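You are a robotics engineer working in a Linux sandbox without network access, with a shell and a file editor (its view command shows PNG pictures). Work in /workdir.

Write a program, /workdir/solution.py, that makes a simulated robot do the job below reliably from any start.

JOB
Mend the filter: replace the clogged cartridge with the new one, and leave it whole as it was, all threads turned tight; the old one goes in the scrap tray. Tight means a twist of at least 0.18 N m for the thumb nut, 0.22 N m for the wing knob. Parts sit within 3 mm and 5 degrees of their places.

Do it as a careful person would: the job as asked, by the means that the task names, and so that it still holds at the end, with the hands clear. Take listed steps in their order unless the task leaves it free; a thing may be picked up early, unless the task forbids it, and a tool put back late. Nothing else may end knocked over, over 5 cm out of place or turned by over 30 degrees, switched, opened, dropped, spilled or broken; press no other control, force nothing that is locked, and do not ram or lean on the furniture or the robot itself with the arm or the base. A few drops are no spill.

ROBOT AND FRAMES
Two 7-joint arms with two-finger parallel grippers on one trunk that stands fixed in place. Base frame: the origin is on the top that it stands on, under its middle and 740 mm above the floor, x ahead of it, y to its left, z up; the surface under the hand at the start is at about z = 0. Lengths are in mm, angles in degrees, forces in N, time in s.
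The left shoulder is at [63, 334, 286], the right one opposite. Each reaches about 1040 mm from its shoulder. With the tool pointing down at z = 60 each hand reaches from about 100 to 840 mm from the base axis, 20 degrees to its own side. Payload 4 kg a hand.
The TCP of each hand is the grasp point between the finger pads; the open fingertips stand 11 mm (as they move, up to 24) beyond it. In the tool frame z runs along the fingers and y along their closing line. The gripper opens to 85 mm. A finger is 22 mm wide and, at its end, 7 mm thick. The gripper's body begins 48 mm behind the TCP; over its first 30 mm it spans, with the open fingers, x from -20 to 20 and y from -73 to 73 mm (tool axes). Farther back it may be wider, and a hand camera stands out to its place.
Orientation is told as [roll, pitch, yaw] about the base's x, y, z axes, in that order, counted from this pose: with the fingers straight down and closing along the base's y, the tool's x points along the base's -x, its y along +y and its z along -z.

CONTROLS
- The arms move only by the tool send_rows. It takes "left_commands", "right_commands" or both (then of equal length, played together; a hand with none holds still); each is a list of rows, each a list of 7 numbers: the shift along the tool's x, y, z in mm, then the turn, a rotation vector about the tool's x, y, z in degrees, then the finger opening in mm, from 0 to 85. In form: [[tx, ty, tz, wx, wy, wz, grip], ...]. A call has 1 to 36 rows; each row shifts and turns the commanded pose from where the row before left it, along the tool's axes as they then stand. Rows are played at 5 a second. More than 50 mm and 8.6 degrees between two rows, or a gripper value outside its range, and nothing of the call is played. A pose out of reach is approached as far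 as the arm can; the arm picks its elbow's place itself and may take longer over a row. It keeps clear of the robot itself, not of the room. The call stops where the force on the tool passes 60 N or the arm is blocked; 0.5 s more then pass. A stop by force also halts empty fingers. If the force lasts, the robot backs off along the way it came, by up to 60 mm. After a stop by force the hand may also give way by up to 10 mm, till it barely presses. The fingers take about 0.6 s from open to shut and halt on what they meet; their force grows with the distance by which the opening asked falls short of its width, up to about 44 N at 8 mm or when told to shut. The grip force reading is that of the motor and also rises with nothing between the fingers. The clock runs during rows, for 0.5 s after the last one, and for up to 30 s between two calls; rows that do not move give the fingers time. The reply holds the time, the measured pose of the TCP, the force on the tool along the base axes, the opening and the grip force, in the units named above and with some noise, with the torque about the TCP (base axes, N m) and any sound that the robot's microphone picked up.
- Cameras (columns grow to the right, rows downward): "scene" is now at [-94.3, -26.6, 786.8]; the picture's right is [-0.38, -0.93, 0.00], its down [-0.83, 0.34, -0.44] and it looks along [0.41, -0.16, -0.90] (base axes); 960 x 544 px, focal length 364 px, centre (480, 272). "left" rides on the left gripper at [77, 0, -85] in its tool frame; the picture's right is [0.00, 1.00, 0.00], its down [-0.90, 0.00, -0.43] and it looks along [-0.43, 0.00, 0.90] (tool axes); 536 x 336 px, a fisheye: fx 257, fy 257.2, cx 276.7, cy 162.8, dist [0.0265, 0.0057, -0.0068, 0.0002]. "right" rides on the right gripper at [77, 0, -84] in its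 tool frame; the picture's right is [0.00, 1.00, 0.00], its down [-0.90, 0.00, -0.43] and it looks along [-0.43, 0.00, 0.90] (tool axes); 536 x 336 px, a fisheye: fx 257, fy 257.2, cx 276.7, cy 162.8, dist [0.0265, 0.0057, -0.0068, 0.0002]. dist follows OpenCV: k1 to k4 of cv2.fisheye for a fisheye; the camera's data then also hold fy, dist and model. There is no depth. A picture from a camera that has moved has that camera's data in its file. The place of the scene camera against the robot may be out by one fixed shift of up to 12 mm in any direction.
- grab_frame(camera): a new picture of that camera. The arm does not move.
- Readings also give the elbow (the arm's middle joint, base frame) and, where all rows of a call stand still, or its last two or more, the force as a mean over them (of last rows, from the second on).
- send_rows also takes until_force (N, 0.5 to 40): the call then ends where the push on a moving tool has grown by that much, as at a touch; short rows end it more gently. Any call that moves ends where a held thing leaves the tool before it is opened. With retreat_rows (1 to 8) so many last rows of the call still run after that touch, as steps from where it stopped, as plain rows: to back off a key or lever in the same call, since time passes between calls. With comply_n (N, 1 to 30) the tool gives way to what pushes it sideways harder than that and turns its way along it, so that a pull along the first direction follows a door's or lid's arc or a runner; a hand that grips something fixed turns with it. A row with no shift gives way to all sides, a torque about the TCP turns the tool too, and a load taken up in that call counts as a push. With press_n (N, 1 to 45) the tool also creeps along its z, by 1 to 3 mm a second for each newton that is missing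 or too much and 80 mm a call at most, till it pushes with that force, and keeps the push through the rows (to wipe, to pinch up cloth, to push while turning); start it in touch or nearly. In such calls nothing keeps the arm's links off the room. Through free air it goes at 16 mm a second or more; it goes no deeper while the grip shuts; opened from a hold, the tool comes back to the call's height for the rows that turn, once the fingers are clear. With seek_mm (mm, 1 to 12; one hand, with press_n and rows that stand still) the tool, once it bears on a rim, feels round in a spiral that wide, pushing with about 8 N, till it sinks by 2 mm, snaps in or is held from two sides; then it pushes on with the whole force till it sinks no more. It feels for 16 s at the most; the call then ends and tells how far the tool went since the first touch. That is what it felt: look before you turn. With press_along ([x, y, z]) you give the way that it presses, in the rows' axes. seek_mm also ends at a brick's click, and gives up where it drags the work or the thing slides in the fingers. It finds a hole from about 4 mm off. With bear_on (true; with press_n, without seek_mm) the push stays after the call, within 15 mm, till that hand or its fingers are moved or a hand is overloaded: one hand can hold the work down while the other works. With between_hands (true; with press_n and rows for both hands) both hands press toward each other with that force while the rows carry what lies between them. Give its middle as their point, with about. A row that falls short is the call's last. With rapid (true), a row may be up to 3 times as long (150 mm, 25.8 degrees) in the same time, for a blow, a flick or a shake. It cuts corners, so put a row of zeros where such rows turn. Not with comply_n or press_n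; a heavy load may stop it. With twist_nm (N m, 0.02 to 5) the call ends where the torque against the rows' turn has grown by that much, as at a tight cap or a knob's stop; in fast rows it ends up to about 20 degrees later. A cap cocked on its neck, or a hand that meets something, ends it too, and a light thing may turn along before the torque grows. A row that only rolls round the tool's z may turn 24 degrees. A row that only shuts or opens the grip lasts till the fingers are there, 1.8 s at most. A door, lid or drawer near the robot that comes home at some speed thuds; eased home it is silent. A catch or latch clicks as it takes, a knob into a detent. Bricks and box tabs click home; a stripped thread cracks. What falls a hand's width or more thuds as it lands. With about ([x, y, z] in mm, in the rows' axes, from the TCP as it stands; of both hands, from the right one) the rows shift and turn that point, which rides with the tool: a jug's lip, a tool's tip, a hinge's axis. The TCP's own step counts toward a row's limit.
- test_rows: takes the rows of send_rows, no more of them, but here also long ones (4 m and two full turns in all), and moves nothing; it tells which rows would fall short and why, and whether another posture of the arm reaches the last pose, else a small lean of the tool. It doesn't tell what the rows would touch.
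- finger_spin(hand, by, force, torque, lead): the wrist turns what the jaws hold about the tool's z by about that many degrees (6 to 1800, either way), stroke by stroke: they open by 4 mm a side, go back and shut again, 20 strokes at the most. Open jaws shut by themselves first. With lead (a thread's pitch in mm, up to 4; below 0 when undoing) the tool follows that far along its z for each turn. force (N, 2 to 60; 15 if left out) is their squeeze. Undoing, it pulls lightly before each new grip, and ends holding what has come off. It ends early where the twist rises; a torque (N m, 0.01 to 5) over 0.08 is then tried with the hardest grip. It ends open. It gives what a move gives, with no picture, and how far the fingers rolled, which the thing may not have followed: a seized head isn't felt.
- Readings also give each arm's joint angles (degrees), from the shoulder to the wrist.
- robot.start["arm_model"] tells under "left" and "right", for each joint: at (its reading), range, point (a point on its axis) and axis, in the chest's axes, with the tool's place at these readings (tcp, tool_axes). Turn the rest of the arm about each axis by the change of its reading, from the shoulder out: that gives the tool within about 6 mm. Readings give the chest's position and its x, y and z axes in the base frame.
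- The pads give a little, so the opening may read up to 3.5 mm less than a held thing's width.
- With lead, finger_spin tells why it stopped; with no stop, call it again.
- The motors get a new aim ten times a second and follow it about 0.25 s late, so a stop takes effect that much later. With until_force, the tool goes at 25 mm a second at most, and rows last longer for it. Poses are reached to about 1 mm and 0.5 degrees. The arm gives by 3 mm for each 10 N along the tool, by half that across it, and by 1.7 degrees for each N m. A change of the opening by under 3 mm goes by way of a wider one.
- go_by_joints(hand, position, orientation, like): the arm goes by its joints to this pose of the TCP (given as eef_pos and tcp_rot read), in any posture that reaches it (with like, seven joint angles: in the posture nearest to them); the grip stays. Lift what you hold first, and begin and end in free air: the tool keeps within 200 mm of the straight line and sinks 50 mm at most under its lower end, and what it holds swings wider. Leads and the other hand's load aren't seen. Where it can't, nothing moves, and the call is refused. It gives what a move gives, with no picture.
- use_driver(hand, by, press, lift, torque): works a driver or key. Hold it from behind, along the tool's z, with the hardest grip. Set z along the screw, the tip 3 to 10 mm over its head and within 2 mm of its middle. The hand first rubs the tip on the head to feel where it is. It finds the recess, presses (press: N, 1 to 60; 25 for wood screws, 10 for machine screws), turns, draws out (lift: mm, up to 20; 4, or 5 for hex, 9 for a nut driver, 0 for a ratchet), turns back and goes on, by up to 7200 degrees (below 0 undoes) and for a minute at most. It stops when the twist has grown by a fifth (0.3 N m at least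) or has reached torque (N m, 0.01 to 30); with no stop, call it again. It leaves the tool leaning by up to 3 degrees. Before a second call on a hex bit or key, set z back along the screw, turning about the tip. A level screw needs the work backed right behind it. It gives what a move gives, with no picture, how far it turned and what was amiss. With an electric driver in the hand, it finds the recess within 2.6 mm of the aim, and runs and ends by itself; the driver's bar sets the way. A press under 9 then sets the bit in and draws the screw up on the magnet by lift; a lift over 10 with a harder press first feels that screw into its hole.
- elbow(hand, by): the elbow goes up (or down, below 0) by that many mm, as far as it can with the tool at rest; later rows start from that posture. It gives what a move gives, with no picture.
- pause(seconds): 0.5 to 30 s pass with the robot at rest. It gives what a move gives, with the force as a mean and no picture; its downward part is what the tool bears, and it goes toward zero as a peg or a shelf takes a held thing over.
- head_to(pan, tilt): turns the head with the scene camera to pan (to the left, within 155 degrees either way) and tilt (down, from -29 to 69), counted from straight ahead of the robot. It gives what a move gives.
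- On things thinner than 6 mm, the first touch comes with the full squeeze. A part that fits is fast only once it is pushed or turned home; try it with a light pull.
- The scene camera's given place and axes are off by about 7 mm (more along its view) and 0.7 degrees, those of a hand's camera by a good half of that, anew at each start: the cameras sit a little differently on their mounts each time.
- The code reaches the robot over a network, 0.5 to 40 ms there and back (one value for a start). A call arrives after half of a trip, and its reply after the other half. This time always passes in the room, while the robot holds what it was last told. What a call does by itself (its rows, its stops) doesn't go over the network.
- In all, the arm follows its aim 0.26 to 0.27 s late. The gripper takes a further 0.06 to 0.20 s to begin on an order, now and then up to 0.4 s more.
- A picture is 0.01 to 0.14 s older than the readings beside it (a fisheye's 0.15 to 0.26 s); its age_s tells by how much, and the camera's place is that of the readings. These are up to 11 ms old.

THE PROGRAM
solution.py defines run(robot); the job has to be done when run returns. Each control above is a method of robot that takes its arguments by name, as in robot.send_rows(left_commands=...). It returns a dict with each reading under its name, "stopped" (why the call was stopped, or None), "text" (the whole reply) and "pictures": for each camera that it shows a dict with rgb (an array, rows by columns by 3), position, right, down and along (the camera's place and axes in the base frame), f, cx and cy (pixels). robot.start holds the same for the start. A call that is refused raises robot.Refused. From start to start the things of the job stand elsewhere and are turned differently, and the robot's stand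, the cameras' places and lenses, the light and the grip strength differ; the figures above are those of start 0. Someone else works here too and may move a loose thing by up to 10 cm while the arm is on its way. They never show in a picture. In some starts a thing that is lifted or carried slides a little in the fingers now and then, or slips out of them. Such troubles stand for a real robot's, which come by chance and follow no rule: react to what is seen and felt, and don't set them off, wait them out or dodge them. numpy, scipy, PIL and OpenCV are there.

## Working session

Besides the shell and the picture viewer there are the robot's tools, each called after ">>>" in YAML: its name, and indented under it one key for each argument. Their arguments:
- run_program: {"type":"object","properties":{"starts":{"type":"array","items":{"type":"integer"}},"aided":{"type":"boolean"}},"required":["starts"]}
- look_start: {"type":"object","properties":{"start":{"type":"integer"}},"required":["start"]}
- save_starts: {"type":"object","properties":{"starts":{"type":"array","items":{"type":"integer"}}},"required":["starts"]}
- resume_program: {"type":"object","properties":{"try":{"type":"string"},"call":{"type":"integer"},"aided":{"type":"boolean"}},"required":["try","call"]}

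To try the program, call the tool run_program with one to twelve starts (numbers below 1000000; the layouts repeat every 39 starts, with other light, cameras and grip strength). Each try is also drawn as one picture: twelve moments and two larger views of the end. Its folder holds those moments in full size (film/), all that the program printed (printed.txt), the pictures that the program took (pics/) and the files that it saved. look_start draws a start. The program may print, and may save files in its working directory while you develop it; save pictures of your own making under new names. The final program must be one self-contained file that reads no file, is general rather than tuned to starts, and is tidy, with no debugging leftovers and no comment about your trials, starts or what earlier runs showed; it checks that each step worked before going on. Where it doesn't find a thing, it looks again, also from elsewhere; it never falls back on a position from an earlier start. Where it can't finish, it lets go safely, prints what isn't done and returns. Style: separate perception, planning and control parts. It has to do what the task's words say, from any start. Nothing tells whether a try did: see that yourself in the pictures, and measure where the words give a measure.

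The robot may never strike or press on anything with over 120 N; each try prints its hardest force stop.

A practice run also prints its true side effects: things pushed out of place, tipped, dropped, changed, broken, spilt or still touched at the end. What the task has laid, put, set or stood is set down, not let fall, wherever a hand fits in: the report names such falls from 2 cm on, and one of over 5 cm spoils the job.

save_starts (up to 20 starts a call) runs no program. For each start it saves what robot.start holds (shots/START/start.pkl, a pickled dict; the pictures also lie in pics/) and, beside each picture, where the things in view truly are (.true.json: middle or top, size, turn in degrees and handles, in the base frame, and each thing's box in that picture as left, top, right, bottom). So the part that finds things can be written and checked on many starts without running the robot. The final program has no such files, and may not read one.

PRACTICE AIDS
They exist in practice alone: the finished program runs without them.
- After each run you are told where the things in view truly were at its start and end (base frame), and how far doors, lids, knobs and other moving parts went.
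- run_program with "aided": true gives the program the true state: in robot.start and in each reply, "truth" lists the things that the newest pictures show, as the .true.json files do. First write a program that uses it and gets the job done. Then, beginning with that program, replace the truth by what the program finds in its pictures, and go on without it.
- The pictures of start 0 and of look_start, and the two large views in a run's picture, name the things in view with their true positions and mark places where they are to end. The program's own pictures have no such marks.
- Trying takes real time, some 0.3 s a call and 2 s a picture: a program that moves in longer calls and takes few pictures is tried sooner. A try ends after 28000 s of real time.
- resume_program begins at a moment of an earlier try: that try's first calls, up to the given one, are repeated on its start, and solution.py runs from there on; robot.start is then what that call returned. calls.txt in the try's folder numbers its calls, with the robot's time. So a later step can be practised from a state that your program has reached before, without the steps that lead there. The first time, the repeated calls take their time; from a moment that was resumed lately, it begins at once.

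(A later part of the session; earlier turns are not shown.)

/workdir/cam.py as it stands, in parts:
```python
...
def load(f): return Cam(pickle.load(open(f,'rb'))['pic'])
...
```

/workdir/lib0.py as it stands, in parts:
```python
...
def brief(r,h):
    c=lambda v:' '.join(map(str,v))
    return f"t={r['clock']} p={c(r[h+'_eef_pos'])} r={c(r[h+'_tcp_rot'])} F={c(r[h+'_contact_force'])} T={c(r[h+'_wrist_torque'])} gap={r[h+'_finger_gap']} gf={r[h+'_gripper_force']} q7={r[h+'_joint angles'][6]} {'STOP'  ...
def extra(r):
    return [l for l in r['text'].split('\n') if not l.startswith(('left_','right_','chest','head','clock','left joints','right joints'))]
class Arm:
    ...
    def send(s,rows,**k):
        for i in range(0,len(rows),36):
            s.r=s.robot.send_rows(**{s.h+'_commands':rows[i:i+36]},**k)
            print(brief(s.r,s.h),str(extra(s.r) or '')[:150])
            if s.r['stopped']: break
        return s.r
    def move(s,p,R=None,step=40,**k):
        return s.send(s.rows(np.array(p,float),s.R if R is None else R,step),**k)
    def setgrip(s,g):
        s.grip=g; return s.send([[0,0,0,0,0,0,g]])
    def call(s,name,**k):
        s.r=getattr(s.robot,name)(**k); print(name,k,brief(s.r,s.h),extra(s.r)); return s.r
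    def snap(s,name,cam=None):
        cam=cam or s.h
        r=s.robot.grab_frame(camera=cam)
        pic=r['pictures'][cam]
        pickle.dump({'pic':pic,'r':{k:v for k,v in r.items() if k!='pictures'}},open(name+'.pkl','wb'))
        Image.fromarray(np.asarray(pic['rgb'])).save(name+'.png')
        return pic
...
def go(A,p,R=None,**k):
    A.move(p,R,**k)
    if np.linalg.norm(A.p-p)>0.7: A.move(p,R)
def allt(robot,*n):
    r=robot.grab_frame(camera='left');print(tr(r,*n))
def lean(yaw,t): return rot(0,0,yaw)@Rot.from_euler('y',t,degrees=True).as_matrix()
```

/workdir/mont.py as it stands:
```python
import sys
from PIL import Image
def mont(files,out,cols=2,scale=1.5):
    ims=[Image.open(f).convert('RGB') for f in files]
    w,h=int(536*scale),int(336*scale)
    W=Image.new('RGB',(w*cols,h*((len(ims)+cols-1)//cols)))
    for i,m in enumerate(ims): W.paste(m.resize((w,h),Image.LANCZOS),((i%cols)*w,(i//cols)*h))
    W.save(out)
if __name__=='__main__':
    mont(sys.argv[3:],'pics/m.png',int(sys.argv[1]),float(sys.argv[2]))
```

```bash
cd /workdir; d=$(ls -d runs/* | tail -1); head -26 $d/printed.txt | cut -c1-120; tail -1 $d/calls.txt; python3 mont.py 3 0.9 $d/a[012345].png
```

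```text
[[-0.82  0.   -0.57]
 [ 0.    1.    0.  ]
 [ 0.57  0.   -0.82]]
t=482.4 p=215.3 -3.0 170.7 r=0.3 34.8 120.0 F=-0.9 -0.9 0.1 T=0.01 -0.03 -0.02 gap=85.1 gf=0.1 q7=-106.8  
t=483.2 p=215.7 -0.3 170.2 r=0.0 35.0 120.4 F=-0.7 -0.3 0.3 T=-0.03 0.02 0.01 gap=85.1 gf=0.0 q7=-109.4  
t=484.1 p=215.5 -0.7 170.4 r=0.1 35.0 119.9 F=-0.3 0.0 0.1 T=0.0 -0.03 0.03 gap=85.1 gf=0.1 q7=-108.8  
t=485.0 p=215.0 -0.5 169.1 r=0.1 34.9 119.9 F=-0.2 -0.6 -0.5 T=0.0 0.0 0.03 gap=85.1 gf=0.0 q7=-109.1  ['left hand out o
t=485.8 p=215.7 -2.3 166.4 r=-0.3 34.6 119.6 F=-0.2 0.6 0.2 T=-0.03 0.0 0.04 gap=85.1 gf=0.0 q7=-108.8  ['left hand out 
t=487.1 p=215.7 -1.9 165.7 r=-0.4 34.6 119.5 F=0.7 0.2 0.8 T=0.0 -0.03 0.01 gap=0.1 gf=35.4 q7=-109.3  
t=488.2 p=215.6 -1.9 165.7 r=-0.4 34.6 119.5 F=0.0 0.4 -0.2 T=-0.02 0.01 0.01 gap=0.1 gf=35.3 q7=-109.3  
t=489.8 p=215.5 -3.1 185.4 r=0.0 35.0 120.3 F=1.0 0.0 0.7 T=-0.03 0.01 0.02 gap=0.1 gf=35.2 q7=-103.5  
[('clogged cartridge', [215.0, 0.0, 55.0], -90.0, 0)]
t=490.6 p=215.9 0.7 198.2 r=0.0 35.0 119.8 F=0.0 0.3 0.9 T=0.01 0.01 -0.01 gap=0.1 gf=35.7 q7=-97.6  
t=493.1 p=270.6 -317.8 197.6 r=0.0 34.7 119.8 F=0.0 -0.5 -0.9 T=-0.01 -0.03 0.05 gap=0.1 gf=35.2 q7=-69.5  
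t=494.6 p=268.7 -324.6 47.1 r=0.2 35.4 120.4 F=0.1 -0.4 -0.4 T=0.0 0.0 -0.02 gap=0.1 gf=35.4 q7=-89.0  
t=495.3 p=270.7 -318.9 46.1 r=0.1 34.8 120.0 F=0.2 0.7 -0.1 T=0.0 0.02 0.03 gap=0.1 gf=35.3 q7=-88.2  
t=497.5 p=272.0 -318.7 29.8 r=0.0 34.9 120.0 F=0.2 0.5 1.2 T=0.02 -0.02 0.03 gap=0.1 gf=33.6 q7=-90.1 STOP ["stopped in 
[('clogged cartridge', [215.0, 0.0, 55.0], -90.0, 0)]
t=499.1 p=271.4 -318.1 29.5 r=0.0 34.8 120.0 F=0.6 -0.6 -0.7 T=-0.03 -0.01 -0.02 gap=85.0 gf=0.1 q7=-90.3  
t=500.4 p=269.9 -322.0 150.1 r=0.1 35.0 120.0 F=-0.1 -0.2 -0.1 T=0.02 0.03 -0.01 gap=85.0 gf=0.1 q7=-75.8  
t=502.4 p=390.6 -140.9 150.1 r=-0.1 35.3 119.9 F=0.2 -0.6 -0.1 T=0.0 0.01 0.01 gap=85.0 gf=0.1 q7=-71.6  
t=503.9 p=386.2 -150.4 25.7 r=-0.1 35.0 120.0 F=-0.1 -0.4 -0.5 T=0.0 -0.03 0.02 gap=85.0 gf=0.1 q7=-91.3  
t=504.7 p=388.9 -146.8 27.2 r=-0.1 35.0 120.0 F=-1.1 0.7 0.4 T=0.03 0.0 0.01 gap=85.0 gf=0.1 q7=-90.9  
t=506.3 p=389.1 -146.7 27.0 r=0.0 35.0 120.0 F=0.8 0.0 -0.4 T=0.0 0.02 -0.01 gap=54.5 gf=43.7 q7=-90.9  
t=508.0 p=388.3 -147.3 200.4 r=-0.1 35.0 120.0 F=0.2 0.6 -0.8 T=0.0 0.03 -0.01 gap=54.5 gf=43.8 q7=-61.1  
t=510.1 p=220.4 -1.5 201.1 r=-0.1 34.9 120.0 F=0.6 -0.4 -0.9 T=-0.02 -0.01 0.01 gap=54.5 gf=43.5 q7=-94.2  
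260 529.1 s grab_frame
```

View /workdir/pics/m.png

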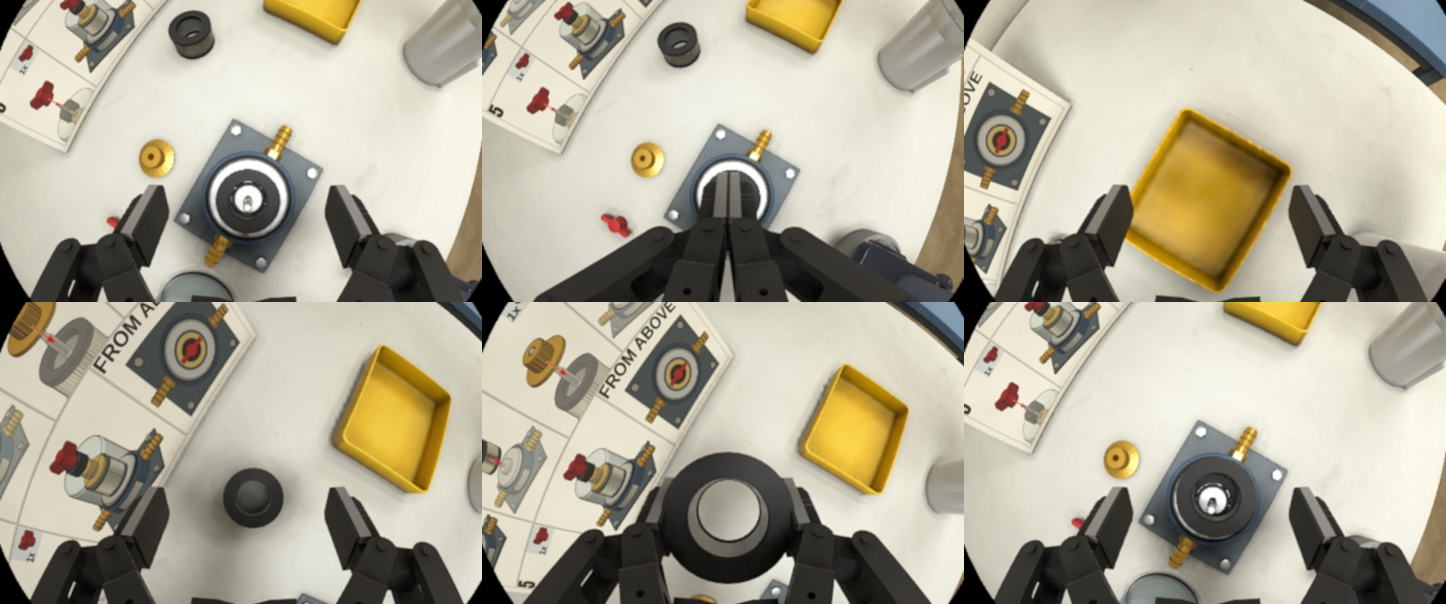

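```bash
cd /workdir; cat > kin.py <<'E'
import numpy as np, pickle, re
from scipy.spatial.transform import Rotation as Rot
R0=np.diag([-1.,1,-1])
def rot(r,p,y): return Rot.from_euler('xyz',[r,p,y],degrees=True).as_matrix()@R0
class Kin:
    def __init__(s,start,h):
        m=start['arm_model'][h]; C=np.array(start['chest axes']).T; o=np.array(start['chest position'])
        s.q0=np.radians(m['at']); s.lim=np.radians(m['range']); s.P=np.array(m['point'])@C.T+o; s.A=np.array(m['axis'])@C.T
        s.A/=np.linalg.norm(s.A,axis=1)[:,None]
        s.tcp=C@m['tcp']+o; s.R=C@np.array(m['tool_axes']).T
    def fk(s,q):
        R=np.eye(3); t=np.zeros(3); P=[];A=[]
        for i in range(7):
            p=R@s.P[i]+t; a=R@s.A[i]; P.append(p);A.append(a)
            Q=Rot.from_rotvec(a*(q[i]-s.q0[i])).as_matrix()
            R=Q@R; t=Q@(t-p)+p
        return R@s.tcp+t,R@s.R,np.array(P),np.array(A)
    def follow(s,q,p,R,n=20):
        p0,Ra,_,_=s.fk(q); w=Rot.from_matrix(R@Ra.T).as_rotvec()
        for k in range(1,n+3):
            f=min(1,k/n); pt=p0+(p-p0)*f; Rt=Rot.from_rotvec(w*f).as_matrix()@Ra
            pc,Rc,P,A=s.fk(q)
            J=np.vstack([np.cross(A,pc-P).T/1000,A.T])
            e=np.r_[(pt-pc)/1000,Rot.from_matrix(Rt@Rc.T).as_rotvec()]
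            q=q+J.T@np.linalg.solve(J@J.T+1e-6*np.eye(6),e)
        return q
if __name__=='__main__':
    st=pickle.load(open('shots/0/start.pkl','rb')); K=Kin(st,'left')
    q=K.q0
    for f in ('runs/004_start0/printed.txt','runs/005_start0/printed.txt'):
      q=K.q0
      for l in open(f):
        m=re.search(r'p=(\[.*?\]) r=(\[.*?\]).*q=(\[.*?\])',l)
        if not m or not l.startswith('send'): continue
        p,r,qq=[np.array(eval(x)) for x in m.groups()]
        q2=K.follow(q,p,rot(*r))
        if np.abs(np.degrees(q)-qq).max()>3: print(p,r,'fk err',(K.fk(np.radians(qq))[0]-p).round(1),'dq',(qq-np.degrees(q2)).round(1))
        q=np.radians(qq)
    for s in range(0,39,3):
        st=pickle.load(open(f'shots/{s}/start.pkl','rb')); print(s,st['left_joint angles'],st['right_joint angles'],st['chest position'])
E
python3 kin.py
cat > exp.py <<'E'
import time
def run(robot):
    A=Arm(robot,'left')
    for rows in ([[244,-23,200,0,0,0,85]],[[244,-23,200,0,0,0,85],[200,0,100,0,0,0,85],[0,0,0,0,0,-90,85]],[[0,0,0,0,0,200,85]],[[-600,0,0,0,0,0,85]],[[0,-400,0,0,0,0,85]]):
        r=robot.test_rows(left_commands=rows)
        print({k:v for k,v in r.items() if not k.startswith(('left_','right_','chest','head'))})
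    A.move([215,0,330],rot(0,0,0))
    A.call('elbow',hand='left',by=200); print(A.r['left_joint angles'],A.r['left_elbow'])
    A.call('go_by_joints',hand='left',position=[250,0,330],orientation=[0,0,170],like=[55,10,0,93,0,78,-50]); print(A.r['left_joint angles'],A.r['left_elbow'])
    A.call('head_to',pan=0,tilt=69); print(list(A.r.get('pictures',{})))
    print(A.r['text'])
    R=rot(0,0,170)
    for rep in range(2):
      for d in ([5,0,0],[0,5,0],[0,0,5],[-5,0,0],[0,-5,0],[0,0,-5]):
        p=A.p; A.send([[*d,0,0,0,85]]); 
    A.send([[0,0,0.3,0,0,18,85]]*3)
E
cat lib0.py exp.py > solution.py
```

```text
[214.6  -1.1 330.6] [ 0.  -0.1  0. ] fk err [ 0.3 -0.1  0.1] dq [-2.1  0.1 -2.4 -0.1  0.4 -0.  -0.4]
[212.9  -0.3 219.5] [0.1 0.  0. ] fk err [-0.3  0.2 -0.3] dq [ 1.7 -0.1  2.1  0.1 -0.6 -0.   0.7]
[213.6   1.6 169.8] [0.1 0.  0. ] fk err [-0.1 -0.2 -0.3] dq [-0.5  0.1 -0.6  0.   0.2 -0.1 -0.1]
[215.8  -0.3 220.9] [-0.1 -0.1  0. ] fk err [-0.5  0.3 -0.5] dq [-0.5  0.1 -0.7 -0.   0.2  0.1 -0.2]
[217.1  -0.5 219.1] [ -0.1  -0.3 -90. ] fk err [-0.1 -0.1 -0.1] dq [-25.9  12.5 -40.6  -0.7  20.6   6.2 -21.7]
[213.4   1.1 165.3] [ -0.1   0.3 -89.8] fk err [ 0.1  0.2 -0.6] dq [-3.7  5.9 -9.3 -0.1  7.3  4.9 -7.7]
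[217.8 100.9 198.5] [  0.3  -0.3 -90. ] fk err [-0.2 -0.3 -0.3] dq [  2.5  10.8  -8.4   0.    8.7   8.8 -12.7]
[217.2  84.4 151.7] [ -0.5 -27.8 -90. ] fk err [ 0.3 -0.4 -0.2] dq [ -3.4 -14.3  10.8  -0.  -12.1 -17.8  16.8]
[215.3 100.3 200.8] [  0.1  -0.2 -89.8] fk err [-0.3 -0.1 -0.6] dq [ 0.7  3.1 -2.3  0.   2.6  2.3 -3.8]
[ 382.9 -148.4  197.3] [  0.    0.2 -90.3] fk err [ 0.1  0.1 -0. ] dq [ -1.6  12.5 -25.5  -0.1  21.5  14.6  -8.3]
[ 389.6 -149.1   91.5] [ -0.1   0.2 -89.9] fk err [ 0.2  0.1 -0.1] dq [-0.  -0.   0.1 -0.  -0.  -0.1  0. ]
[214.2  -0.6 330.6] [ 0.  -0.1  0. ] fk err [ 0.4 -0.  -0.4] dq [-2.1  0.2 -2.4 -0.1  0.4 -0.  -0.4]
[215.7   0.4 198.9] [  0.   0. -90.] fk err [ 0.3  0.6 -0.5] dq [-26.   11.2 -39.2  -0.7  20.5   5.9 -21.5]
[212.6   0.4 170. ] [ -0.1   0.1 -90.1] fk err [ 0.2  0.1 -0.3] dq [-2.2  2.6 -4.7  0.   3.7  2.  -3.8]
[215.7   0.8 142. ] [ -0.1   0.1 -90.2] fk err [ 0.3  0.2 -0.5] dq [-0.1  0.1 -0.   0.1  0.1 -0.  -0.2]
[ 2.150e+02 -1.000e-01  1.436e+02] [  0.1   0.  -59.5] fk err [ 0.1  0.4 -0.3] dq [-0.2  0.1 -0.2  0.1  0.2  0.  -0.2]
[ 2.150e+02 -1.000e-01  1.437e+02] [  0.   -0.1 -29.7] fk err [ 0.5  0.3 -0.2] dq [-0.1  0.1 -0.1 -0.   0.2  0.1 -0.2]
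[ 2.150e+02 -1.000e-01  1.437e+02] [-0.1 -0.1  0.3] fk err [-0.3 -0.  -0.2] dq [-0.1  0.1 -0.2  0.   0.1  0.1 -0.1]
[ 2.149e+02 -1.000e-01  1.438e+02] [-0.2 -0.1 30.4] fk err [ 0.   0.3 -0.4] dq [-0.   0.1 -0.1 -0.   0.2  0.1 -0.2]
[215.   -0.  143.9] [-0.1  0.2 60.4] fk err [ 0.  -0.2 -0.1] dq [-0.1  0.1 -0.1 -0.   0.1 -0.  -0.1]
[ 2.15e+02 -1.00e-01  1.44e+02] [ 0.   0.2 90.3] fk err [ 0.4  0.5 -0.2] dq [-0.1  0.  -0.   0.   0.1 -0.  -0. ]
[215.   -0.  144.3] [2.000e-01 1.000e-01 1.205e+02] fk err [ 0.6 -0.1 -0.1] dq [-0.1  0.  -0.1  0.   0.1 -0.1 -0.1]
[2.151e+02 1.000e-01 1.444e+02] [3.000e-01 1.000e-01 1.505e+02] fk err [-0.5  0.  -0.2] dq [-0.  -0.  -0.1  0.1  0.  -0.1 -0.1]
0 [36.8, 27.8, -1.1, 50.5, 0.5, 101.8, 142.3] [37.5, 14.1, 62.8, 85.6, -12.5, 87.9, -155.0] [0.0, -0.0, 285.7]
3 [44.8, 32.8, 7.5, 44.8, -4.2, 102.5, 140.6] [18.7, 14.3, 58.1, 76.4, -12.2, 95.7, -142.7] [0.0, 0.3, 285.9]
6 [16.6, 8.2, -22.4, 82.6, 3.2, 89.9, 141.2] [-46.1, 22.8, -88.4, 87.1, 22.9, 92.0, 138.6] [-0.0, 0.1, 285.9]
9 [38.1, 29.8, -3.5, 55.6, 1.7, 94.7, 139.0] [-15.2, 22.0, 30.4, 78.7, -11.0, 82.2, -134.8] [0.0, -0.0, 285.9]
12 [28.5, 11.5, -13.2, 76.3, 2.6, 92.5, 138.8] [8.8, 4.1, -25.2, 87.1, 1.7, 89.2, 146.0] [-0.0, -0.1, 285.8]
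15 [-34.8, 23.7, -52.4, 81.7, 18.6, 83.7, 162.7] [38.6, 12.8, -2.1, 77.0, 0.5, 90.3, 139.4] [-0.0, 0.2, 285.9]
18 [-0.9, 16.7, -35.3, 82.3, 9.6, 84.1, 145.8] [13.9, 3.0, -18.6, 85.1, 1.0, 92.1, 147.6] [-0.0, 0.0, 285.7]
21 [14.7, 6.5, -22.3, 84.6, 2.5, 89.3, 143.1] [27.4, -2.5, 0.2, 90.3, 0.0, 92.2, 152.8] [-0.0, -0.2, 285.7]
24 [16.3, 8.0, -22.5, 80.6, 3.1, 92.0, 141.4] [-18.0, 17.4, -54.4, 84.1, 14.1, 85.7, 143.7] [-0.0, -0.1, 285.7]
27 [27.4, 24.2, -12.2, 57.4, 5.0, 98.8, 142.2] [114.5, -28.9, 72.7, 102.5, 27.6, 87.1, 134.3] [0.1, 0.1, 285.6]
30 [15.3, 1.5, -15.5, 84.7, 0.4, 93.7, 149.3] [-14.7, 18.3, -53.3, 80.7, 14.6, 88.2, 142.3] [-0.1, 0.0, 285.7]
33 [32.9, 26.4, -7.1, 59.2, 3.2, 94.5, 140.9] [108.6, -30.5, 62.7, 96.0, 27.1, 98.1, 134.6] [0.1, -0.1, 285.8]
36 [-8.4, 18.8, -46.8, 82.1, 13.7, 85.0, 142.0] [-39.3, 25.9, -86.6, 86.9, 25.9, 91.2, 133.7] [-0.1, 0.0, 285.8]
```

>>> run_program:
  starts: [0]

```text
start 0: the program ran to its end; ended at 25 s after 22 calls; force stops 0; side effects: none; picture: runs/014_start0/film.png
truly, at the start (base frame, mm): new cartridge middle [389.0, -147.0, 20.0], turned -105.0 degrees; filter bowl middle [215.0, 0.0, 72.0], turned -90.0 degrees; thumb nut middle [215.0, 0.0, 84.0], turned -90.0 degrees; wing knob middle [215.0, 0.0, 128.0], turned -90.0 degrees; clogged cartridge middle [215.0, 0.0, 55.0], turned -90.0 degrees; scrap tray top [270.0, -320.0, 4.0], turned -90.0 degrees; leaflet middle [579.0, -115.0, 133.0], turned -89.0 degrees; scrap tray middle [270.0, -320.0, 20.0], turned -90.0 degrees
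truly, at the end (base frame, mm): new cartridge middle [389.0, -147.0, 20.0], turned -105.0 degrees; filter bowl middle [215.0, 0.0, 72.0], turned -90.0 degrees; thumb nut middle [215.0, 0.0, 84.0], turned -90.0 degrees; wing knob middle [215.0, 0.0, 128.0], turned -90.0 degrees; clogged cartridge middle [215.0, 0.0, 55.0], turned -90.0 degrees; scrap tray top [270.0, -320.0, 4.0], turned -90.0 degrees; scrap tray middle [270.0, -320.0, 20.0], turned -90.0 degrees; leaflet middle [579.0, -115.0, 133.0], turned -89.0 degrees
00.8, 283.9, 700.5]
go_by_joints {'hand': 'left', 'position': [250, 0, 330], 'orientation': [0, 0, 170], 'like': [55, 10, 0, 93, 0, 78, -50]} t=13.4 p=249.7 0.3 329.6 r=-0.1 -0.1 169.7 F=0.2 0.6 0.0 T=-0.01 -0.01 0.0 gap=85.1 gf=0.0 q7=-49.5  []
[59.7, 10.0, -0.2, 91.2, 0.0, 78.9, -49.5] [100.4, 269.0, 698.5]
head_to {'pan': 0, 'tilt': 69} t=14.7 p=249.8 0.3 329.7 r=-0.1 -0.1 169.7 F=0.6 0.1 0.2 T=0.0 0.05 0.0 gap=85.1 gf=0.1 q7=-49.5  []
[]
clock: 14.7
left_eef_pos: [249.8, 0.3, 329.7]
left_tcp_rot: [-0.1, -0.1, 169.7]
left_contact_force: [0.6, 0.1, 0.2]
left_wrist_torque: [0.0, 0.05, 0.0]
left_finger_gap: 85.1
left_gripper_force: 0.1
left_joint angles: [59.7, 10.0, -0.2, 91.2, 0.0, 79.0, -49.5]
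left_elbow: [100.4, 269.0, 698.5]
right_eef_pos: [438.6, -398.2, 370.2]
right_tcp_rot: [0.0, 0.0, 0.0]
right_contact_force: [0.3, 0.9, 0.1]
right_wrist_torque: [-0.01, -0.02, 0.01]
right_finger_gap: 85.3
right_gripper_force: 0.0
right_joint angles: [37.5, 14.1, 62.8, 85.6, -12.5, 87.9, -155.0]
right_elbow: [151.8, -270.4, 692.6]
chest position: [0.0, -0.0, 285.7]
chest axes: [[1.0, 0.0, 0.0], [0.0, 1.0, 0.0], [0.0, 0.0, 1.0]]
head pan, tilt: [-0.1, 68.8]
t=15.5 p=253.9 -1.7 330.5 r=0.0 -0.1 170.2 F=0.7 0.4 0.3 T=-0.02 -0.03 0.01 gap=85.1 gf=0.0 q7=-49.5  
t=16.2 p=252.4 -6.3 330.3 r=-0.1 -0.1 170.1 F=-0.5 -0.7 0.2 T=0.0 -0.01 -0.02 gap=85.1 gf=0.1 q7=-50.1  
t=17.0 p=252.3 -5.7 325.0 r=-0.1 -0.1 170.1 F=-0.3 -0.4 -0.4 T=0.01 0.0 0.01 gap=85.1 gf=0.1 q7=-50.1  
t=17.7 p=247.3 -5.8 324.8 r=0.0 -0.1 170.1 F=0.5 0.0 0.2 T=0.0 0.02 0.01 gap=85.1 gf=0.1 q7=-50.8  
t=18.4 p=248.8 -0.3 325.1 r=0.0 -0.1 170.1 F=0.2 0.9 0.7 T=0.02 0.0 -0.02 gap=85.1 gf=0.0 q7=-50.2  
t=19.2 p=250.0 -0.3 330.8 r=0.0 -0.1 170.1 F=-0.4 0.2 0.2 T=0.0 -0.01 -0.03 gap=85.1 gf=0.1 q7=-50.0  
t=19.9 p=254.7 -0.7 329.7 r=0.0 -0.1 170.2 F=1.0 0.0 0.6 T=-0.03 0.01 0.02 gap=85.1 gf=0.0 q7=-49.4  
t=20.7 p=253.5 -6.2 329.6 r=-0.1 -0.1 170.1 F=0.1 0.4 -0.6 T=-0.01 0.02 0.02 gap=85.1 gf=0.1 q7=-50.0  
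t=21.4 p=254.1 -6.4 325.2 r=-0.1 -0.1 170.1 F=0.3 -0.4 0.5 T=-0.01 0.0 0.01 gap=85.1 gf=0.0 q7=-49.9  
t=22.1 p=250.1 -5.2 324.8 r=0.0 -0.1 170.1 F=-0.8 -0.3 -0.4 T=0.04 -0.01 0.03 gap=85.1 gf=0.1 q7=-50.5  
t=22.9 p=250.9 0.1 326.0 r=0.0 -0.1 170.2 F=0.3 0.1 -0.4 T=-0.02 0.0 0.0 gap=85.1 gf=0.1 q7=-49.9  
t=23.6 p=250.9 -0.2 331.8 r=0.0 -0.1 170.1 F=0.0 -0.3 -0.1 T=0.02 0.02 0.03 gap=85.1 gf=0.1 q7=-49.9  
t=25.0 p=250.6 -0.7 329.0 r=-0.2 0.1 115.7 F=-0.3 -0.2 -0.4 T=0.04 0.0 0.02 gap=85.1 gf=0.1 q7=-6.3
```

```bash
cd /workdir; d=$(ls -d runs/* | tail -1); head -12 $d/printed.txt | cut -c1-700
```

```text
{'stopped': None, 'text': 'every row is in reach', 'every row is in reach': '', 'pictures': {}}
{'stopped': None, 'text': "left hand would fall short: row 2, 3 (row 2: the arm would meet the robot's body; short by 71.0 mm and 0.0 degrees; no clear posture reaches the last pose from here)", 'left hand would fall short': "row 2, 3 (row 2: the arm would meet the robot's body; short by 71.0 mm and 0.0 degrees; no clear posture reaches the last pose from here)", 'pictures': {}}
{'stopped': None, 'text': 'left hand would fall short: row 1 (row 1: joint 6, 7 at its end (1 is at the shoulder); short by 2.0 mm and 134.0 degrees; another posture of the arm reaches the last pose)', 'left hand would fall short': 'row 1 (row 1: joint 6, 7 at its end (1 is at the shoulder); short by 2.0 mm and 134.0 degrees; another posture of the arm reaches the last pose)', 'pictures': {}}
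{'stopped': None, 'text': 'left hand would fall short: row 1 (row 1: joint 6 at its end (1 is at the shoulder); short by 499.0 mm and 0.0 degrees; no clear posture reaches the last pose from here)', 'left hand would fall short': 'row 1 (row 1: joint 6 at its end (1 is at the shoulder); short by 499.0 mm and 0.0 degrees; no clear posture reaches the last pose from here)', 'pictures': {}}
{'stopped': None, 'text': 'left hand would fall short: row 1 (row 1: joint 6 at its end (1 is at the shoulder); short by 279.0 mm and 0.0 degrees; no clear posture reaches the last pose from here)', 'left hand would fall short': 'row 1 (row 1: joint 6 at its end (1 is at the shoulder); short by 279.0 mm and 0.0 degrees; no clear posture reaches the last pose from here)', 'pictures': {}}
t=2.9 p=215.4 -1.3 330.7 r=0.0 0.0 0.0 F=-0.4 -1.2 0.8 T=0.03 0.01 0.01 gap=85.1 gf=0.1 q7=113.3  
elbow {'hand': 'left', 'by': 200} t=3.7 p=215.4 -1.3 330.7 r=0.0 0.0 0.0 F=0.2 -0.4 0.5 T=0.0 -0.02 0.02 gap=85.1 gf=0.1 q7=113.3  ['left hand out of reach, approached as far as the arm can: row 1']
[54.3, 8.4, -12.1, 93.2, 1.8, 78.6, 113.3] [100.8, 283.9, 700.5]
go_by_joints {'hand': 'left', 'position': [250, 0, 330], 'orientation': [0, 0, 170], 'like': [55, 10, 0, 93, 0, 78, -50]} t=13.4 p=249.7 0.3 329.6 r=-0.1 -0.1 169.7 F=0.2 0.6 0.0 T=-0.01 -0.01 0.0 gap=85.1 gf=0.0 q7=-49.5  []
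[59.7, 10.0, -0.2, 91.2, 0.0, 78.9, -49.5] [100.4, 269.0, 698.5]
head_to {'pan': 0, 'tilt': 69} t=14.7 p=249.8 0.3 329.7 r=-0.1 -0.1 169.7 F=0.6 0.1 0.2 T=0.0 0.05 0.0 gap=85.1 gf=0.1 q7=-49.5  []
[]
```

```bash
cd /workdir; cat > exp.py <<'E'
def run(robot):
    A=Arm(robot,'left'); A.grip=85
    R=lean(30,35)
    A.move([215,0,170],R)
    go(A,[215,0,170],R); A.snap('a0')
    go(A,[215,0,75],R,step=10)
    go(A,[215,0,62],R,step=5)
    A.setgrip(0)
    A.move(A.p+[0,0,20],R,step=4)
    allt(robot,'clogged cartridge')
    A.move([215,0,200],R,step=15)
    A.snap('a1')
    R2=lean(180,35)
    A.move([215,0,200],lean(90,0))
    A.move([270,-320,200],lean(100,35))
    R2=lean(90,35)
    go(A,[270,-320,45],R2)
    A.move([270,-320,20],R2,until_force=3,step=3)
    allt(robot,'clogged cartridge')
    A.setgrip(66)
    A.move([270,-320,150],R2); A.snap('a2')
    A.grip=85
    A.move([389,-147,150],R2); A.snap('a3')
    go(A,[389,-147,27],R2)
    A.setgrip(0)
    if A.move([389,-147,200],R2)['stopped']: return
    A.snap('a4')
    go(A,[215,0,200],R)
    go(A,[215,0,85],R,step=10)
    A.move([215,0,55],R,until_force=4,step=3)
    allt(robot,'new cartridge')
    A.setgrip(85)
    A.move([215,0,170],R); A.snap('a5')
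    R=rot(0,0,90)
    A.move([340,19,170],R)
    A.grip=50
    go(A,[340,19,40],R)
    go(A,[340,19,28.6],R)
    A.setgrip(0)
    A.move([340,19,170],R)
    go(A,[215,0,170],R)
    go(A,[215,0,162],R)
    allt(robot)
E
cat lib0.py exp.py > solution.py
```

```text
(no output)
```

>>> resume_program:
  try: "runs/012_start0"
  call: 213
  aided: true

```text
start 0: the program ran to its end; ended at 535 s after 47 calls; force stops 0; side effects: filter nut is still touched; picture: runs/015_start0/film.png
truly, at the start (base frame, mm): new cartridge middle [389.0, -147.0, 20.0], turned -105.0 degrees; filter bowl middle [215.0, 0.0, 72.0], turned -90.0 degrees; thumb nut middle [215.0, 0.0, 84.0], turned -90.0 degrees; wing knob middle [215.0, 0.0, 128.0], turned -90.0 degrees; clogged cartridge middle [215.0, 0.0, 55.0], turned -90.0 degrees; scrap tray top [270.0, -320.0, 4.0], turned -90.0 degrees; leaflet middle [579.0, -115.0, 133.0], turned -89.0 degrees; scrap tray middle [270.0, -320.0, 20.0], turned -90.0 degrees
truly, at the end (base frame, mm): new cartridge middle [215.0, 1.0, 55.0], turned -165.0 degrees; filter bowl middle [200.0, 159.0, 44.0], turned -90.0 degrees; thumb nut middle [214.0, 0.0, 142.0], turned -4.0 degrees; wing knob middle [329.0, 120.0, 12.0], turned -1.0 degrees; clogged cartridge middle [271.0, -318.0, 24.0], turned -27.0 degrees; scrap tray top [270.0, -320.0, 4.0], turned -90.0 degrees; scrap tray middle [270.0, -320.0, 20.0], turned -90.0 degrees; leaflet middle [579.0, -115.0, 133.0], turned -89.0 degrees
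-9.6  
t=508.8 p=389.1 -148.5 27.9 r=-0.1 34.7 89.9 F=-0.5 0.0 -1.0 T=-0.06 0.0 0.01 gap=85.1 gf=0.0 q7=-9.7  
t=510.5 p=389.1 -148.5 27.8 r=0.0 34.7 89.9 F=0.3 0.4 0.5 T=-0.01 0.0 0.01 gap=54.6 gf=43.3 q7=-9.6  
t=512.0 p=392.1 -146.8 200.3 r=0.0 35.2 90.0 F=0.6 -0.3 0.2 T=0.0 0.01 0.0 gap=54.6 gf=43.7 q7=3.7  
t=514.3 p=214.1 -1.0 200.8 r=0.3 35.0 30.3 F=0.3 0.0 -1.2 T=0.02 -0.02 0.01 gap=54.6 gf=43.3 q7=51.6  
t=515.0 p=214.5 0.0 199.1 r=-0.2 34.6 30.1 F=-0.1 -1.0 -0.9 T=0.0 0.02 0.04 gap=54.6 gf=43.8 q7=51.6  
t=518.0 p=212.2 -0.2 84.2 r=-0.3 35.1 29.7 F=0.0 -0.4 0.1 T=0.03 0.04 -0.01 gap=54.6 gf=43.5 q7=52.1  
t=518.7 p=215.3 0.7 85.2 r=-0.3 35.1 29.7 F=-0.5 0.5 -0.8 T=0.01 -0.01 -0.02 gap=54.6 gf=43.7 q7=52.6  
t=521.2 p=214.5 -0.3 62.8 r=0.4 35.1 30.0 F=-1.4 -2.3 1.3 T=-0.01 -0.01 0.0 gap=54.6 gf=43.5 q7=52.9 STOP ["stopped in row 10 (left hand): the force on the tool changed by as much as was asked; the commanded pose now lies on the row's line, as far along as
[('new cartridge', [216.0, 0.0, 55.0], -165.0, 0)]
t=522.8 p=215.0 0.5 62.8 r=0.4 35.1 30.1 F=0.7 0.0 0.9 T=-0.01 -0.01 0.01 gap=85.0 gf=0.1 q7=53.0  
t=524.0 p=213.0 -2.6 170.2 r=-0.1 34.8 30.3 F=-0.2 0.3 -1.6 T=-0.01 0.02 0.02 gap=85.0 gf=0.0 q7=51.7  
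t=526.5 p=339.7 20.2 171.4 r=0.1 0.0 90.0 F=-1.3 0.2 0.1 T=-0.02 0.01 -0.01 gap=85.0 gf=0.1 q7=1.1  
t=528.0 p=342.4 20.1 38.3 r=0.1 -0.1 90.0 F=-0.1 0.1 0.0 T=0.01 -0.04 -0.02 gap=50.4 gf=0.0 q7=-9.4  
t=528.7 p=340.3 18.4 39.9 r=0.0 0.0 90.0 F=0.2 0.1 -0.1 T=0.03 -0.03 0.0 gap=50.4 gf=0.1 q7=-9.7  
t=529.5 p=340.3 19.4 28.4 r=0.1 -0.1 90.0 F=-0.4 0.0 -0.5 T=0.0 -0.03 0.01 gap=50.4 gf=0.0 q7=-10.6  
t=530.6 p=340.5 19.7 29.4 r=0.1 0.0 90.0 F=-0.1 -0.8 1.1 T=0.0 0.03 0.03 gap=25.4 gf=43.7 q7=-10.6  
t=532.1 p=339.4 17.7 168.1 r=0.0 0.2 89.9 F=-0.4 -0.4 -0.3 T=0.05 -0.02 0.02 gap=25.4 gf=44.1 q7=0.9  
t=533.4 p=215.1 0.2 170.0 r=-0.2 0.1 89.9 F=-0.9 -0.3 -0.4 T=0.02 0.02 0.02 gap=25.4 gf=43.7 q7=-15.5  
t=534.3 p=216.2 0.2 162.0 r=-0.1 0.0 89.8 F=0.5 -0.3 0.4 T=0.01 0.0 0.01 gap=25.4 gf=43.9 q7=-15.9  
t=535.0 p=214.1 0.0 162.4 r=0.0 0.0 90.4 F=-0.8 -0.9 -0.1 T=-0.03 -0.07 0.01 gap=25.4 gf=43.4 q7=-16.6  
[('new cartridge', [215.0, 1.0, 55.0], -165.0, 0), ('filter bowl', [200.0, 159.0, 44.0], -90.0, 0), ('thumb nut', [214.0, 0.0, 142.0], -4.0, 0), ('wing knob', [329.0, 120.0, 12.0], -1.0, 0), ('clogged cartridge', [271.0, -318.0, 24.0], -27.0, 0), ('scrap tray', [270.0, -320.0, 20.0], -90.0, 0), ('leaflet', [579.0, -115.0, 133.0], -89.0, 0)]
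```

```bash
cd /workdir; d=$(ls -d runs/* | tail -1); grep -n "short\|cartridge'\|STOP" $d/printed.txt | cut -c1-150; tail -1 $d/calls.txt
```

```text
9:[('clogged cartridge', [216.0, 0.0, 75.0], -87.0, 2)]
15:t=502.2 p=270.2 -318.9 31.1 r=-0.4 35.0 90.0 F=-0.4 -0.4 1.2 T=-0.01 0.02 0.01 gap=56.0 gf=42.1 q7=-36.2 STOP ["stopped in row 8 (left hand): the f
16:[('clogged cartridge', [270.0, -318.0, 25.0], -26.0, 2)]
28:t=521.2 p=214.5 -0.3 62.8 r=0.4 35.1 30.0 F=-1.4 -2.3 1.3 T=-0.01 -0.01 0.0 gap=54.6 gf=43.5 q7=52.9 STOP ["stopped in row 10 (left hand): the forc
29:[('new cartridge', [216.0, 0.0, 55.0], -165.0, 0)]
41:[('new cartridge', [215.0, 1.0, 55.0], -165.0, 0), ('filter bowl', [200.0, 159.0, 44.0], -90.0, 0), ('thumb nut', [214.0, 0.0, 142.0], -4.0, 0), ('
260 535.1 s grab_frame
```

```bash
cd /workdir; cat > exp.py <<'E'
def run(robot):
    A=Arm(robot,'left'); A.grip=0
    R=rot(0,0,90)
    A.move([215,0,145],R,until_force=5,step=3)
    A.move([215,0,105],R,until_force=5,step=3)
    allt(robot,'thumb nut')
    hold=[[0,0,0,0,0,0,0]]*4
    z=A.p[2]
    done=False
    for i in range(16):
        if i==0: 
            A.send([[0,0,1,0,0,0,0]]+hold)
            A.send([[0,0,1.5/36,0,0,10,0]]*9+hold,twist_nm=0.12)
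        else: A.send([[0,0,1.5/36,0,0,10,0]]*18,twist_nm=0.12)
        allt(robot,'thumb nut')
        if A.r['stopped']: break
        if i<2:
            A.send([[0,0,-1,0,0,0,0]]*3+hold); A.send([[0,0,1,0,0,0,0]]*3+hold)
        z=A.p[2]
        A.setgrip(38)
        A.send([[0,0,0,0,0,-18,38]]*10)
        A.move([215,0,z],rot(0,0,180))
        A.setgrip(0)
    for i in range(3):
        A.send([[0,0,0,0,0,2,0]]+hold); allt(robot,'thumb nut')
E
cat lib0.py exp.py > solution.py
```

```text
(no output)
```

>>> resume_program:
  try: "runs/015_start0"
  call: 260
  aided: true

```text
start 0: the program ran to its end; ended at 683 s after 88 calls; force stops 0; side effects: filter nut is still touched; picture: runs/016_start0/film.png
truly, at the start (base frame, mm): new cartridge middle [389.0, -147.0, 20.0], turned -105.0 degrees; filter bowl middle [215.0, 0.0, 72.0], turned -90.0 degrees; thumb nut middle [215.0, 0.0, 84.0], turned -90.0 degrees; wing knob middle [215.0, 0.0, 128.0], turned -90.0 degrees; clogged cartridge middle [215.0, 0.0, 55.0], turned -90.0 degrees; scrap tray top [270.0, -320.0, 4.0], turned -90.0 degrees; leaflet middle [579.0, -115.0, 133.0], turned -89.0 degrees; scrap tray middle [270.0, -320.0, 20.0], turned -90.0 degrees
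truly, at the end (base frame, mm): new cartridge middle [216.0, 0.0, 55.0], turned -165.0 degrees; filter bowl middle [200.0, 159.0, 44.0], turned -90.0 degrees; thumb nut middle [215.0, 0.0, 84.0], turned -23.0 degrees; wing knob middle [329.0, 120.0, 12.0], turned -1.0 degrees; clogged cartridge middle [270.0, -319.0, 24.0], turned -30.0 degrees; scrap tray top [270.0, -320.0, 4.0], turned -90.0 degrees; scrap tray middle [270.0, -320.0, 20.0], turned -90.0 degrees; leaflet middle [579.0, -115.0, 133.0], turned -89.0 degrees
=-10.4  
t=643.8 p=214.1 0.1 106.8 r=0.1 0.0 179.9 F=-0.3 -2.6 0.7 T=-0.02 -0.01 -0.01 gap=25.2 gf=43.7 q7=-10.4  
t=647.9 p=215.6 -0.0 106.1 r=0.1 -0.1 -0.3 F=3.2 0.4 0.4 T=-0.02 -0.16 -0.02 gap=25.2 gf=44.0 q7=133.9  
[('thumb nut', [215.0, 0.0, 86.0], 80.0, 0)]
t=649.3 p=213.8 0.5 107.1 r=0.1 -0.1 -0.3 F=-0.2 0.3 0.1 T=0.0 0.02 0.01 gap=38.5 gf=0.0 q7=133.6  
t=652.5 p=214.3 1.2 107.4 r=-0.2 -0.1 -180.0 F=-0.4 0.2 0.7 T=0.01 0.0 0.01 gap=38.5 gf=0.1 q7=-10.7  
t=653.3 p=215.2 -0.3 105.0 r=-0.3 -0.1 179.8 F=0.1 -0.2 -0.1 T=0.04 0.04 0.0 gap=38.5 gf=0.0 q7=-10.4  
t=654.4 p=216.0 -0.1 105.2 r=-0.3 -0.1 179.8 F=2.6 1.7 0.1 T=0.06 0.05 0.01 gap=25.2 gf=43.9 q7=-10.5  
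t=658.6 p=214.0 -0.0 104.4 r=-0.1 0.0 -0.7 F=-2.9 -1.1 0.0 T=0.01 -0.02 0.04 gap=25.2 gf=43.3 q7=134.6  
[('thumb nut', [215.0, 0.0, 85.0], -101.0, 0)]
t=659.8 p=215.7 -0.3 106.2 r=-0.1 0.0 -0.2 F=0.9 -0.4 0.5 T=-0.01 0.0 0.01 gap=38.0 gf=0.0 q7=134.3  
t=663.0 p=215.1 -1.2 105.1 r=-0.1 0.1 179.8 F=0.3 -0.3 0.2 T=0.04 0.01 0.01 gap=38.0 gf=0.1 q7=-10.6  
t=663.8 p=215.8 -0.1 105.1 r=0.2 0.0 180.0 F=-0.4 0.4 0.6 T=0.02 0.0 -0.02 gap=38.0 gf=0.0 q7=-10.2  
t=665.3 p=215.8 -0.1 105.1 r=0.1 0.0 180.0 F=0.6 0.2 0.5 T=0.03 0.02 0.03 gap=25.0 gf=44.2 q7=-10.3  
t=669.4 p=214.4 -0.1 104.3 r=0.0 0.3 -0.3 F=-2.9 -2.7 0.2 T=-0.03 0.0 0.02 gap=25.0 gf=43.9 q7=134.5  
[('thumb nut', [215.0, 0.0, 85.0], 78.0, 0)]
t=670.4 p=215.6 0.7 104.4 r=0.0 0.3 0.1 F=0.1 0.5 0.2 T=0.0 0.01 0.01 gap=38.0 gf=0.0 q7=134.4  
t=673.7 p=215.5 0.4 104.2 r=0.1 -0.3 -179.8 F=-0.3 -0.4 0.0 T=-0.03 -0.01 -0.01 gap=38.0 gf=0.1 q7=-10.2  
t=674.4 p=214.6 -0.1 105.0 r=0.3 0.2 179.6 F=-0.6 0.5 -0.4 T=-0.01 0.02 -0.02 gap=38.0 gf=0.1 q7=-10.0  
t=675.6 p=214.5 -0.0 105.0 r=0.1 0.2 179.6 F=0.0 0.7 1.2 T=0.07 -0.01 0.01 gap=24.9 gf=43.8 q7=-10.2  
t=678.1 p=215.0 0.4 104.7 r=-0.1 0.0 90.3 F=0.2 0.6 0.4 T=0.01 0.06 0.1 gap=24.2 gf=43.6 q7=61.5 STOP ['stopped in row 11 (left hand): the torque grew by the amount asked; the commanded pose is now the measured one']
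[('thumb nut', [215.0, 0.0, 84.0], -19.0, 0)]
t=679.7 p=215.0 0.4 104.7 r=0.0 0.0 88.7 F=-1.3 0.9 1.5 T=-0.03 0.0 0.41 gap=24.2 gf=44.0 q7=62.8  
[('thumb nut', [215.0, 0.0, 84.0], -21.0, 0)]
t=681.3 p=215.0 0.4 104.7 r=0.0 0.0 86.9 F=-0.7 0.0 2.7 T=0.13 0.27 0.37 gap=24.2 gf=43.9 q7=65.1  
[('thumb nut', [215.0, 0.0, 84.0], -22.0, 0)]
t=682.9 p=215.1 0.8 104.6 r=0.1 0.0 84.7 F=-0.3 0.1 0.9 T=-0.11 -0.17 0.57 gap=24.5 gf=43.6 q7=66.7  
[('thumb nut', [215.0, 0.0, 84.0], -23.0, 0)]
```

```bash
cd /workdir; d=$(ls -d runs/* | tail -1); head -19 $d/printed.txt | cut -c1-130; grep -B1 "thumb nut" $d/printed.txt | grep -v '^--' | tail -n +7| cut -c1-110 | head -20; tail -1 $d/calls.txt
```

```text
t=537.2 p=213.2 1.1 145.6 r=-0.2 -0.1 89.8 F=0.1 -1.0 -1.2 T=-0.02 0.01 0.02 gap=25.6 gf=43.8 q7=-19.6  
t=540.4 p=214.8 0.4 110.8 r=-0.2 -0.3 89.8 F=1.7 2.7 2.6 T=0.07 0.02 0.02 gap=25.6 gf=44.3 q7=-22.8 STOP ["stopped in row 14 (left
[('thumb nut', [215.0, 0.0, 92.0], -5.0, 0)]
t=542.0 p=214.8 0.4 110.8 r=-0.2 -0.3 89.8 F=1.9 2.9 1.8 T=0.05 0.03 0.01 gap=25.6 gf=43.3 q7=-22.8  
t=545.1 p=215.3 0.1 110.5 r=-0.1 -0.2 0.1 F=0.8 1.8 2.9 T=0.04 0.01 0.04 gap=25.6 gf=43.7 q7=53.5  
[('thumb nut', [215.0, 0.0, 92.0], -95.0, 0)]
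t=547.1 p=215.2 0.1 110.5 r=-0.1 -0.3 0.2 F=1.7 1.6 -8.1 T=-0.07 -0.03 0.02 gap=25.6 gf=44.1 q7=53.3  
t=549.1 p=215.2 0.1 110.5 r=-0.2 -0.3 0.3 F=3.5 3.1 -1.5 T=-0.03 0.01 -0.03 gap=25.6 gf=44.0 q7=53.2  
t=550.6 p=215.2 0.1 110.5 r=-0.2 -0.3 0.2 F=-0.1 -0.1 -0.6 T=0.0 0.0 0.02 gap=38.3 gf=0.1 q7=53.3  
t=553.3 p=214.1 -0.4 110.4 r=0.3 -0.1 -179.8 F=0.3 0.0 0.0 T=0.01 -0.05 -0.01 gap=38.3 gf=0.1 q7=-28.3  
t=554.1 p=214.3 0.1 110.6 r=-0.2 0.1 -179.9 F=0.1 0.1 0.4 T=0.0 -0.03 -0.03 gap=38.3 gf=0.1 q7=-28.9  
t=555.0 p=214.3 -0.1 110.6 r=-0.1 0.1 -179.9 F=0.3 -0.2 0.3 T=-0.03 0.05 0.0 gap=25.5 gf=43.3 q7=-28.8  
t=559.9 p=215.4 0.0 109.9 r=-0.1 -0.2 -0.2 F=0.3 0.3 0.5 T=0.01 0.0 -0.04 gap=25.5 gf=43.6 q7=115.8  
[('thumb nut', [215.0, 0.0, 91.0], 86.0, 0)]
t=561.9 p=215.4 0.0 110.0 r=-0.1 -0.2 -0.2 F=0.7 -1.6 -10.0 T=-0.03 -0.01 0.02 gap=25.5 gf=43.9 q7=115.7  
t=563.8 p=215.3 0.0 110.0 r=0.0 -0.2 -0.1 F=0.5 3.1 -0.5 T=0.06 0.02 0.0 gap=25.5 gf=44.2 q7=115.6  
t=565.5 p=215.5 -0.5 109.4 r=0.3 -0.1 -0.1 F=0.5 -0.5 -0.7 T=-0.02 0.02 0.02 gap=38.5 gf=0.1 q7=115.6  
t=568.6 p=214.5 0.1 110.3 r=-0.1 0.1 -180.0 F=-0.1 1.0 0.5 T=-0.01 -0.01 -0.01 gap=38.5 gf=0.0 q7=-14.8  
t=569.4 p=216.0 0.8 109.9 r=-0.2 0.0 179.7 F=-0.3 -0.4 0.0 T=0.0 -0.01 0.01 gap=38.5 gf=0.1 q7=-14.4  
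t=574.5 p=214.2 -0.2 109.6 r=-0.1 0.1 -0.4 F=-3.3 1.2 -0.1 T=-0.02 0.02 0.06 gap=25.5 gf=44.2 q7=130.2  
[('thumb nut', [215.0, 0.0, 90.0], -94.0, 0)]
t=585.1 p=215.3 0.1 109.4 r=0.1 -0.1 0.3 F=1.7 -1.6 2.2 T=0.03 0.04 0.0 gap=25.6 gf=43.5 q7=130.9  
[('thumb nut', [215.0, 0.0, 90.0], 86.0, 0)]
t=595.4 p=214.1 0.1 108.9 r=0.1 0.4 -0.6 F=-4.1 -1.7 -0.7 T=-0.02 0.01 0.03 gap=25.6 gf=43.4 q7=133.9  
[('thumb nut', [215.0, 0.0, 89.0], -95.0, 0)]
t=605.9 p=214.5 0.0 108.5 r=0.0 0.0 -0.3 F=-3.8 1.2 1.1 T=-0.04 -0.03 0.01 gap=25.5 gf=43.9 q7=133.2  
[('thumb nut', [215.0, 0.0, 89.0], 84.0, 0)]
t=616.6 p=215.1 -0.0 107.5 r=0.1 0.0 -0.4 F=1.9 -2.1 -1.6 T=0.01 0.01 0.01 gap=25.2 gf=43.4 q7=133.0  
[('thumb nut', [215.0, 0.0, 88.0], -97.0, 0)]
t=627.1 p=214.8 -0.2 106.7 r=0.3 -0.1 -0.2 F=1.9 3.6 -0.3 T=0.0 0.02 0.02 gap=25.0 gf=44.2 q7=132.4  
[('thumb nut', [215.0, 0.0, 87.0], 82.0, 0)]
t=637.4 p=214.7 -0.1 106.3 r=0.0 0.0 -0.4 F=-2.8 -0.5 -4.3 T=-0.06 -0.02 0.02 gap=25.3 gf=43.6 q7=132.9  
[('thumb nut', [215.0, 0.0, 87.0], -99.0, 0)]
t=647.9 p=215.6 -0.0 106.1 r=0.1 -0.1 -0.3 F=3.2 0.4 0.4 T=-0.02 -0.16 -0.02 gap=25.2 gf=44.0 q7=133.9  
[('thumb nut', [215.0, 0.0, 86.0], 80.0, 0)]
t=658.6 p=214.0 -0.0 104.4 r=-0.1 0.0 -0.7 F=-2.9 -1.1 0.0 T=0.01 -0.02 0.04 gap=25.2 gf=43.3 q7=134.6  
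[('thumb nut', [215.0, 0.0, 85.0], -101.0, 0)]
t=669.4 p=214.4 -0.1 104.3 r=0.0 0.3 -0.3 F=-2.9 -2.7 0.2 T=-0.03 0.0 0.02 gap=25.0 gf=43.9 q7=134.5  
[('thumb nut', [215.0, 0.0, 85.0], 78.0, 0)]
348 682.9 s grab_frame
```

```bash
cd /workdir; cat > exp.py <<'E'
def run(robot):
    A=Arm(robot,'left'); A.grip=0
    hold=[[0,0,0,0,0,0,0]]*4
    A.setgrip(38); A.setgrip(0)
    for i in range(10):
        A.send([[0,0,0,0,0,-1,0]]+hold)
    allt(robot,'thumb nut')
    for i in range(34):
        A.send([[0,0,0,0,0,1 if i<22 else 3,0]]+hold)
        if i%4==0: allt(robot,'thumb nut')
E
cat lib0.py exp.py > solution.py; python3 - <<'E'
s=open('/workdir/solution.py').read()
s=s.replace("print(brief(s.r,s.h),str(extra(s.r) or '')[:150])","print(s.r['left_tcp_rot'][2],s.r['left_wrist_torque'][2],s.r['left_finger_gap'],extra(s.r) or '',end=' | ')")
open('/workdir/solution.py','w').write(s)
E
```

```text
(no output)
```

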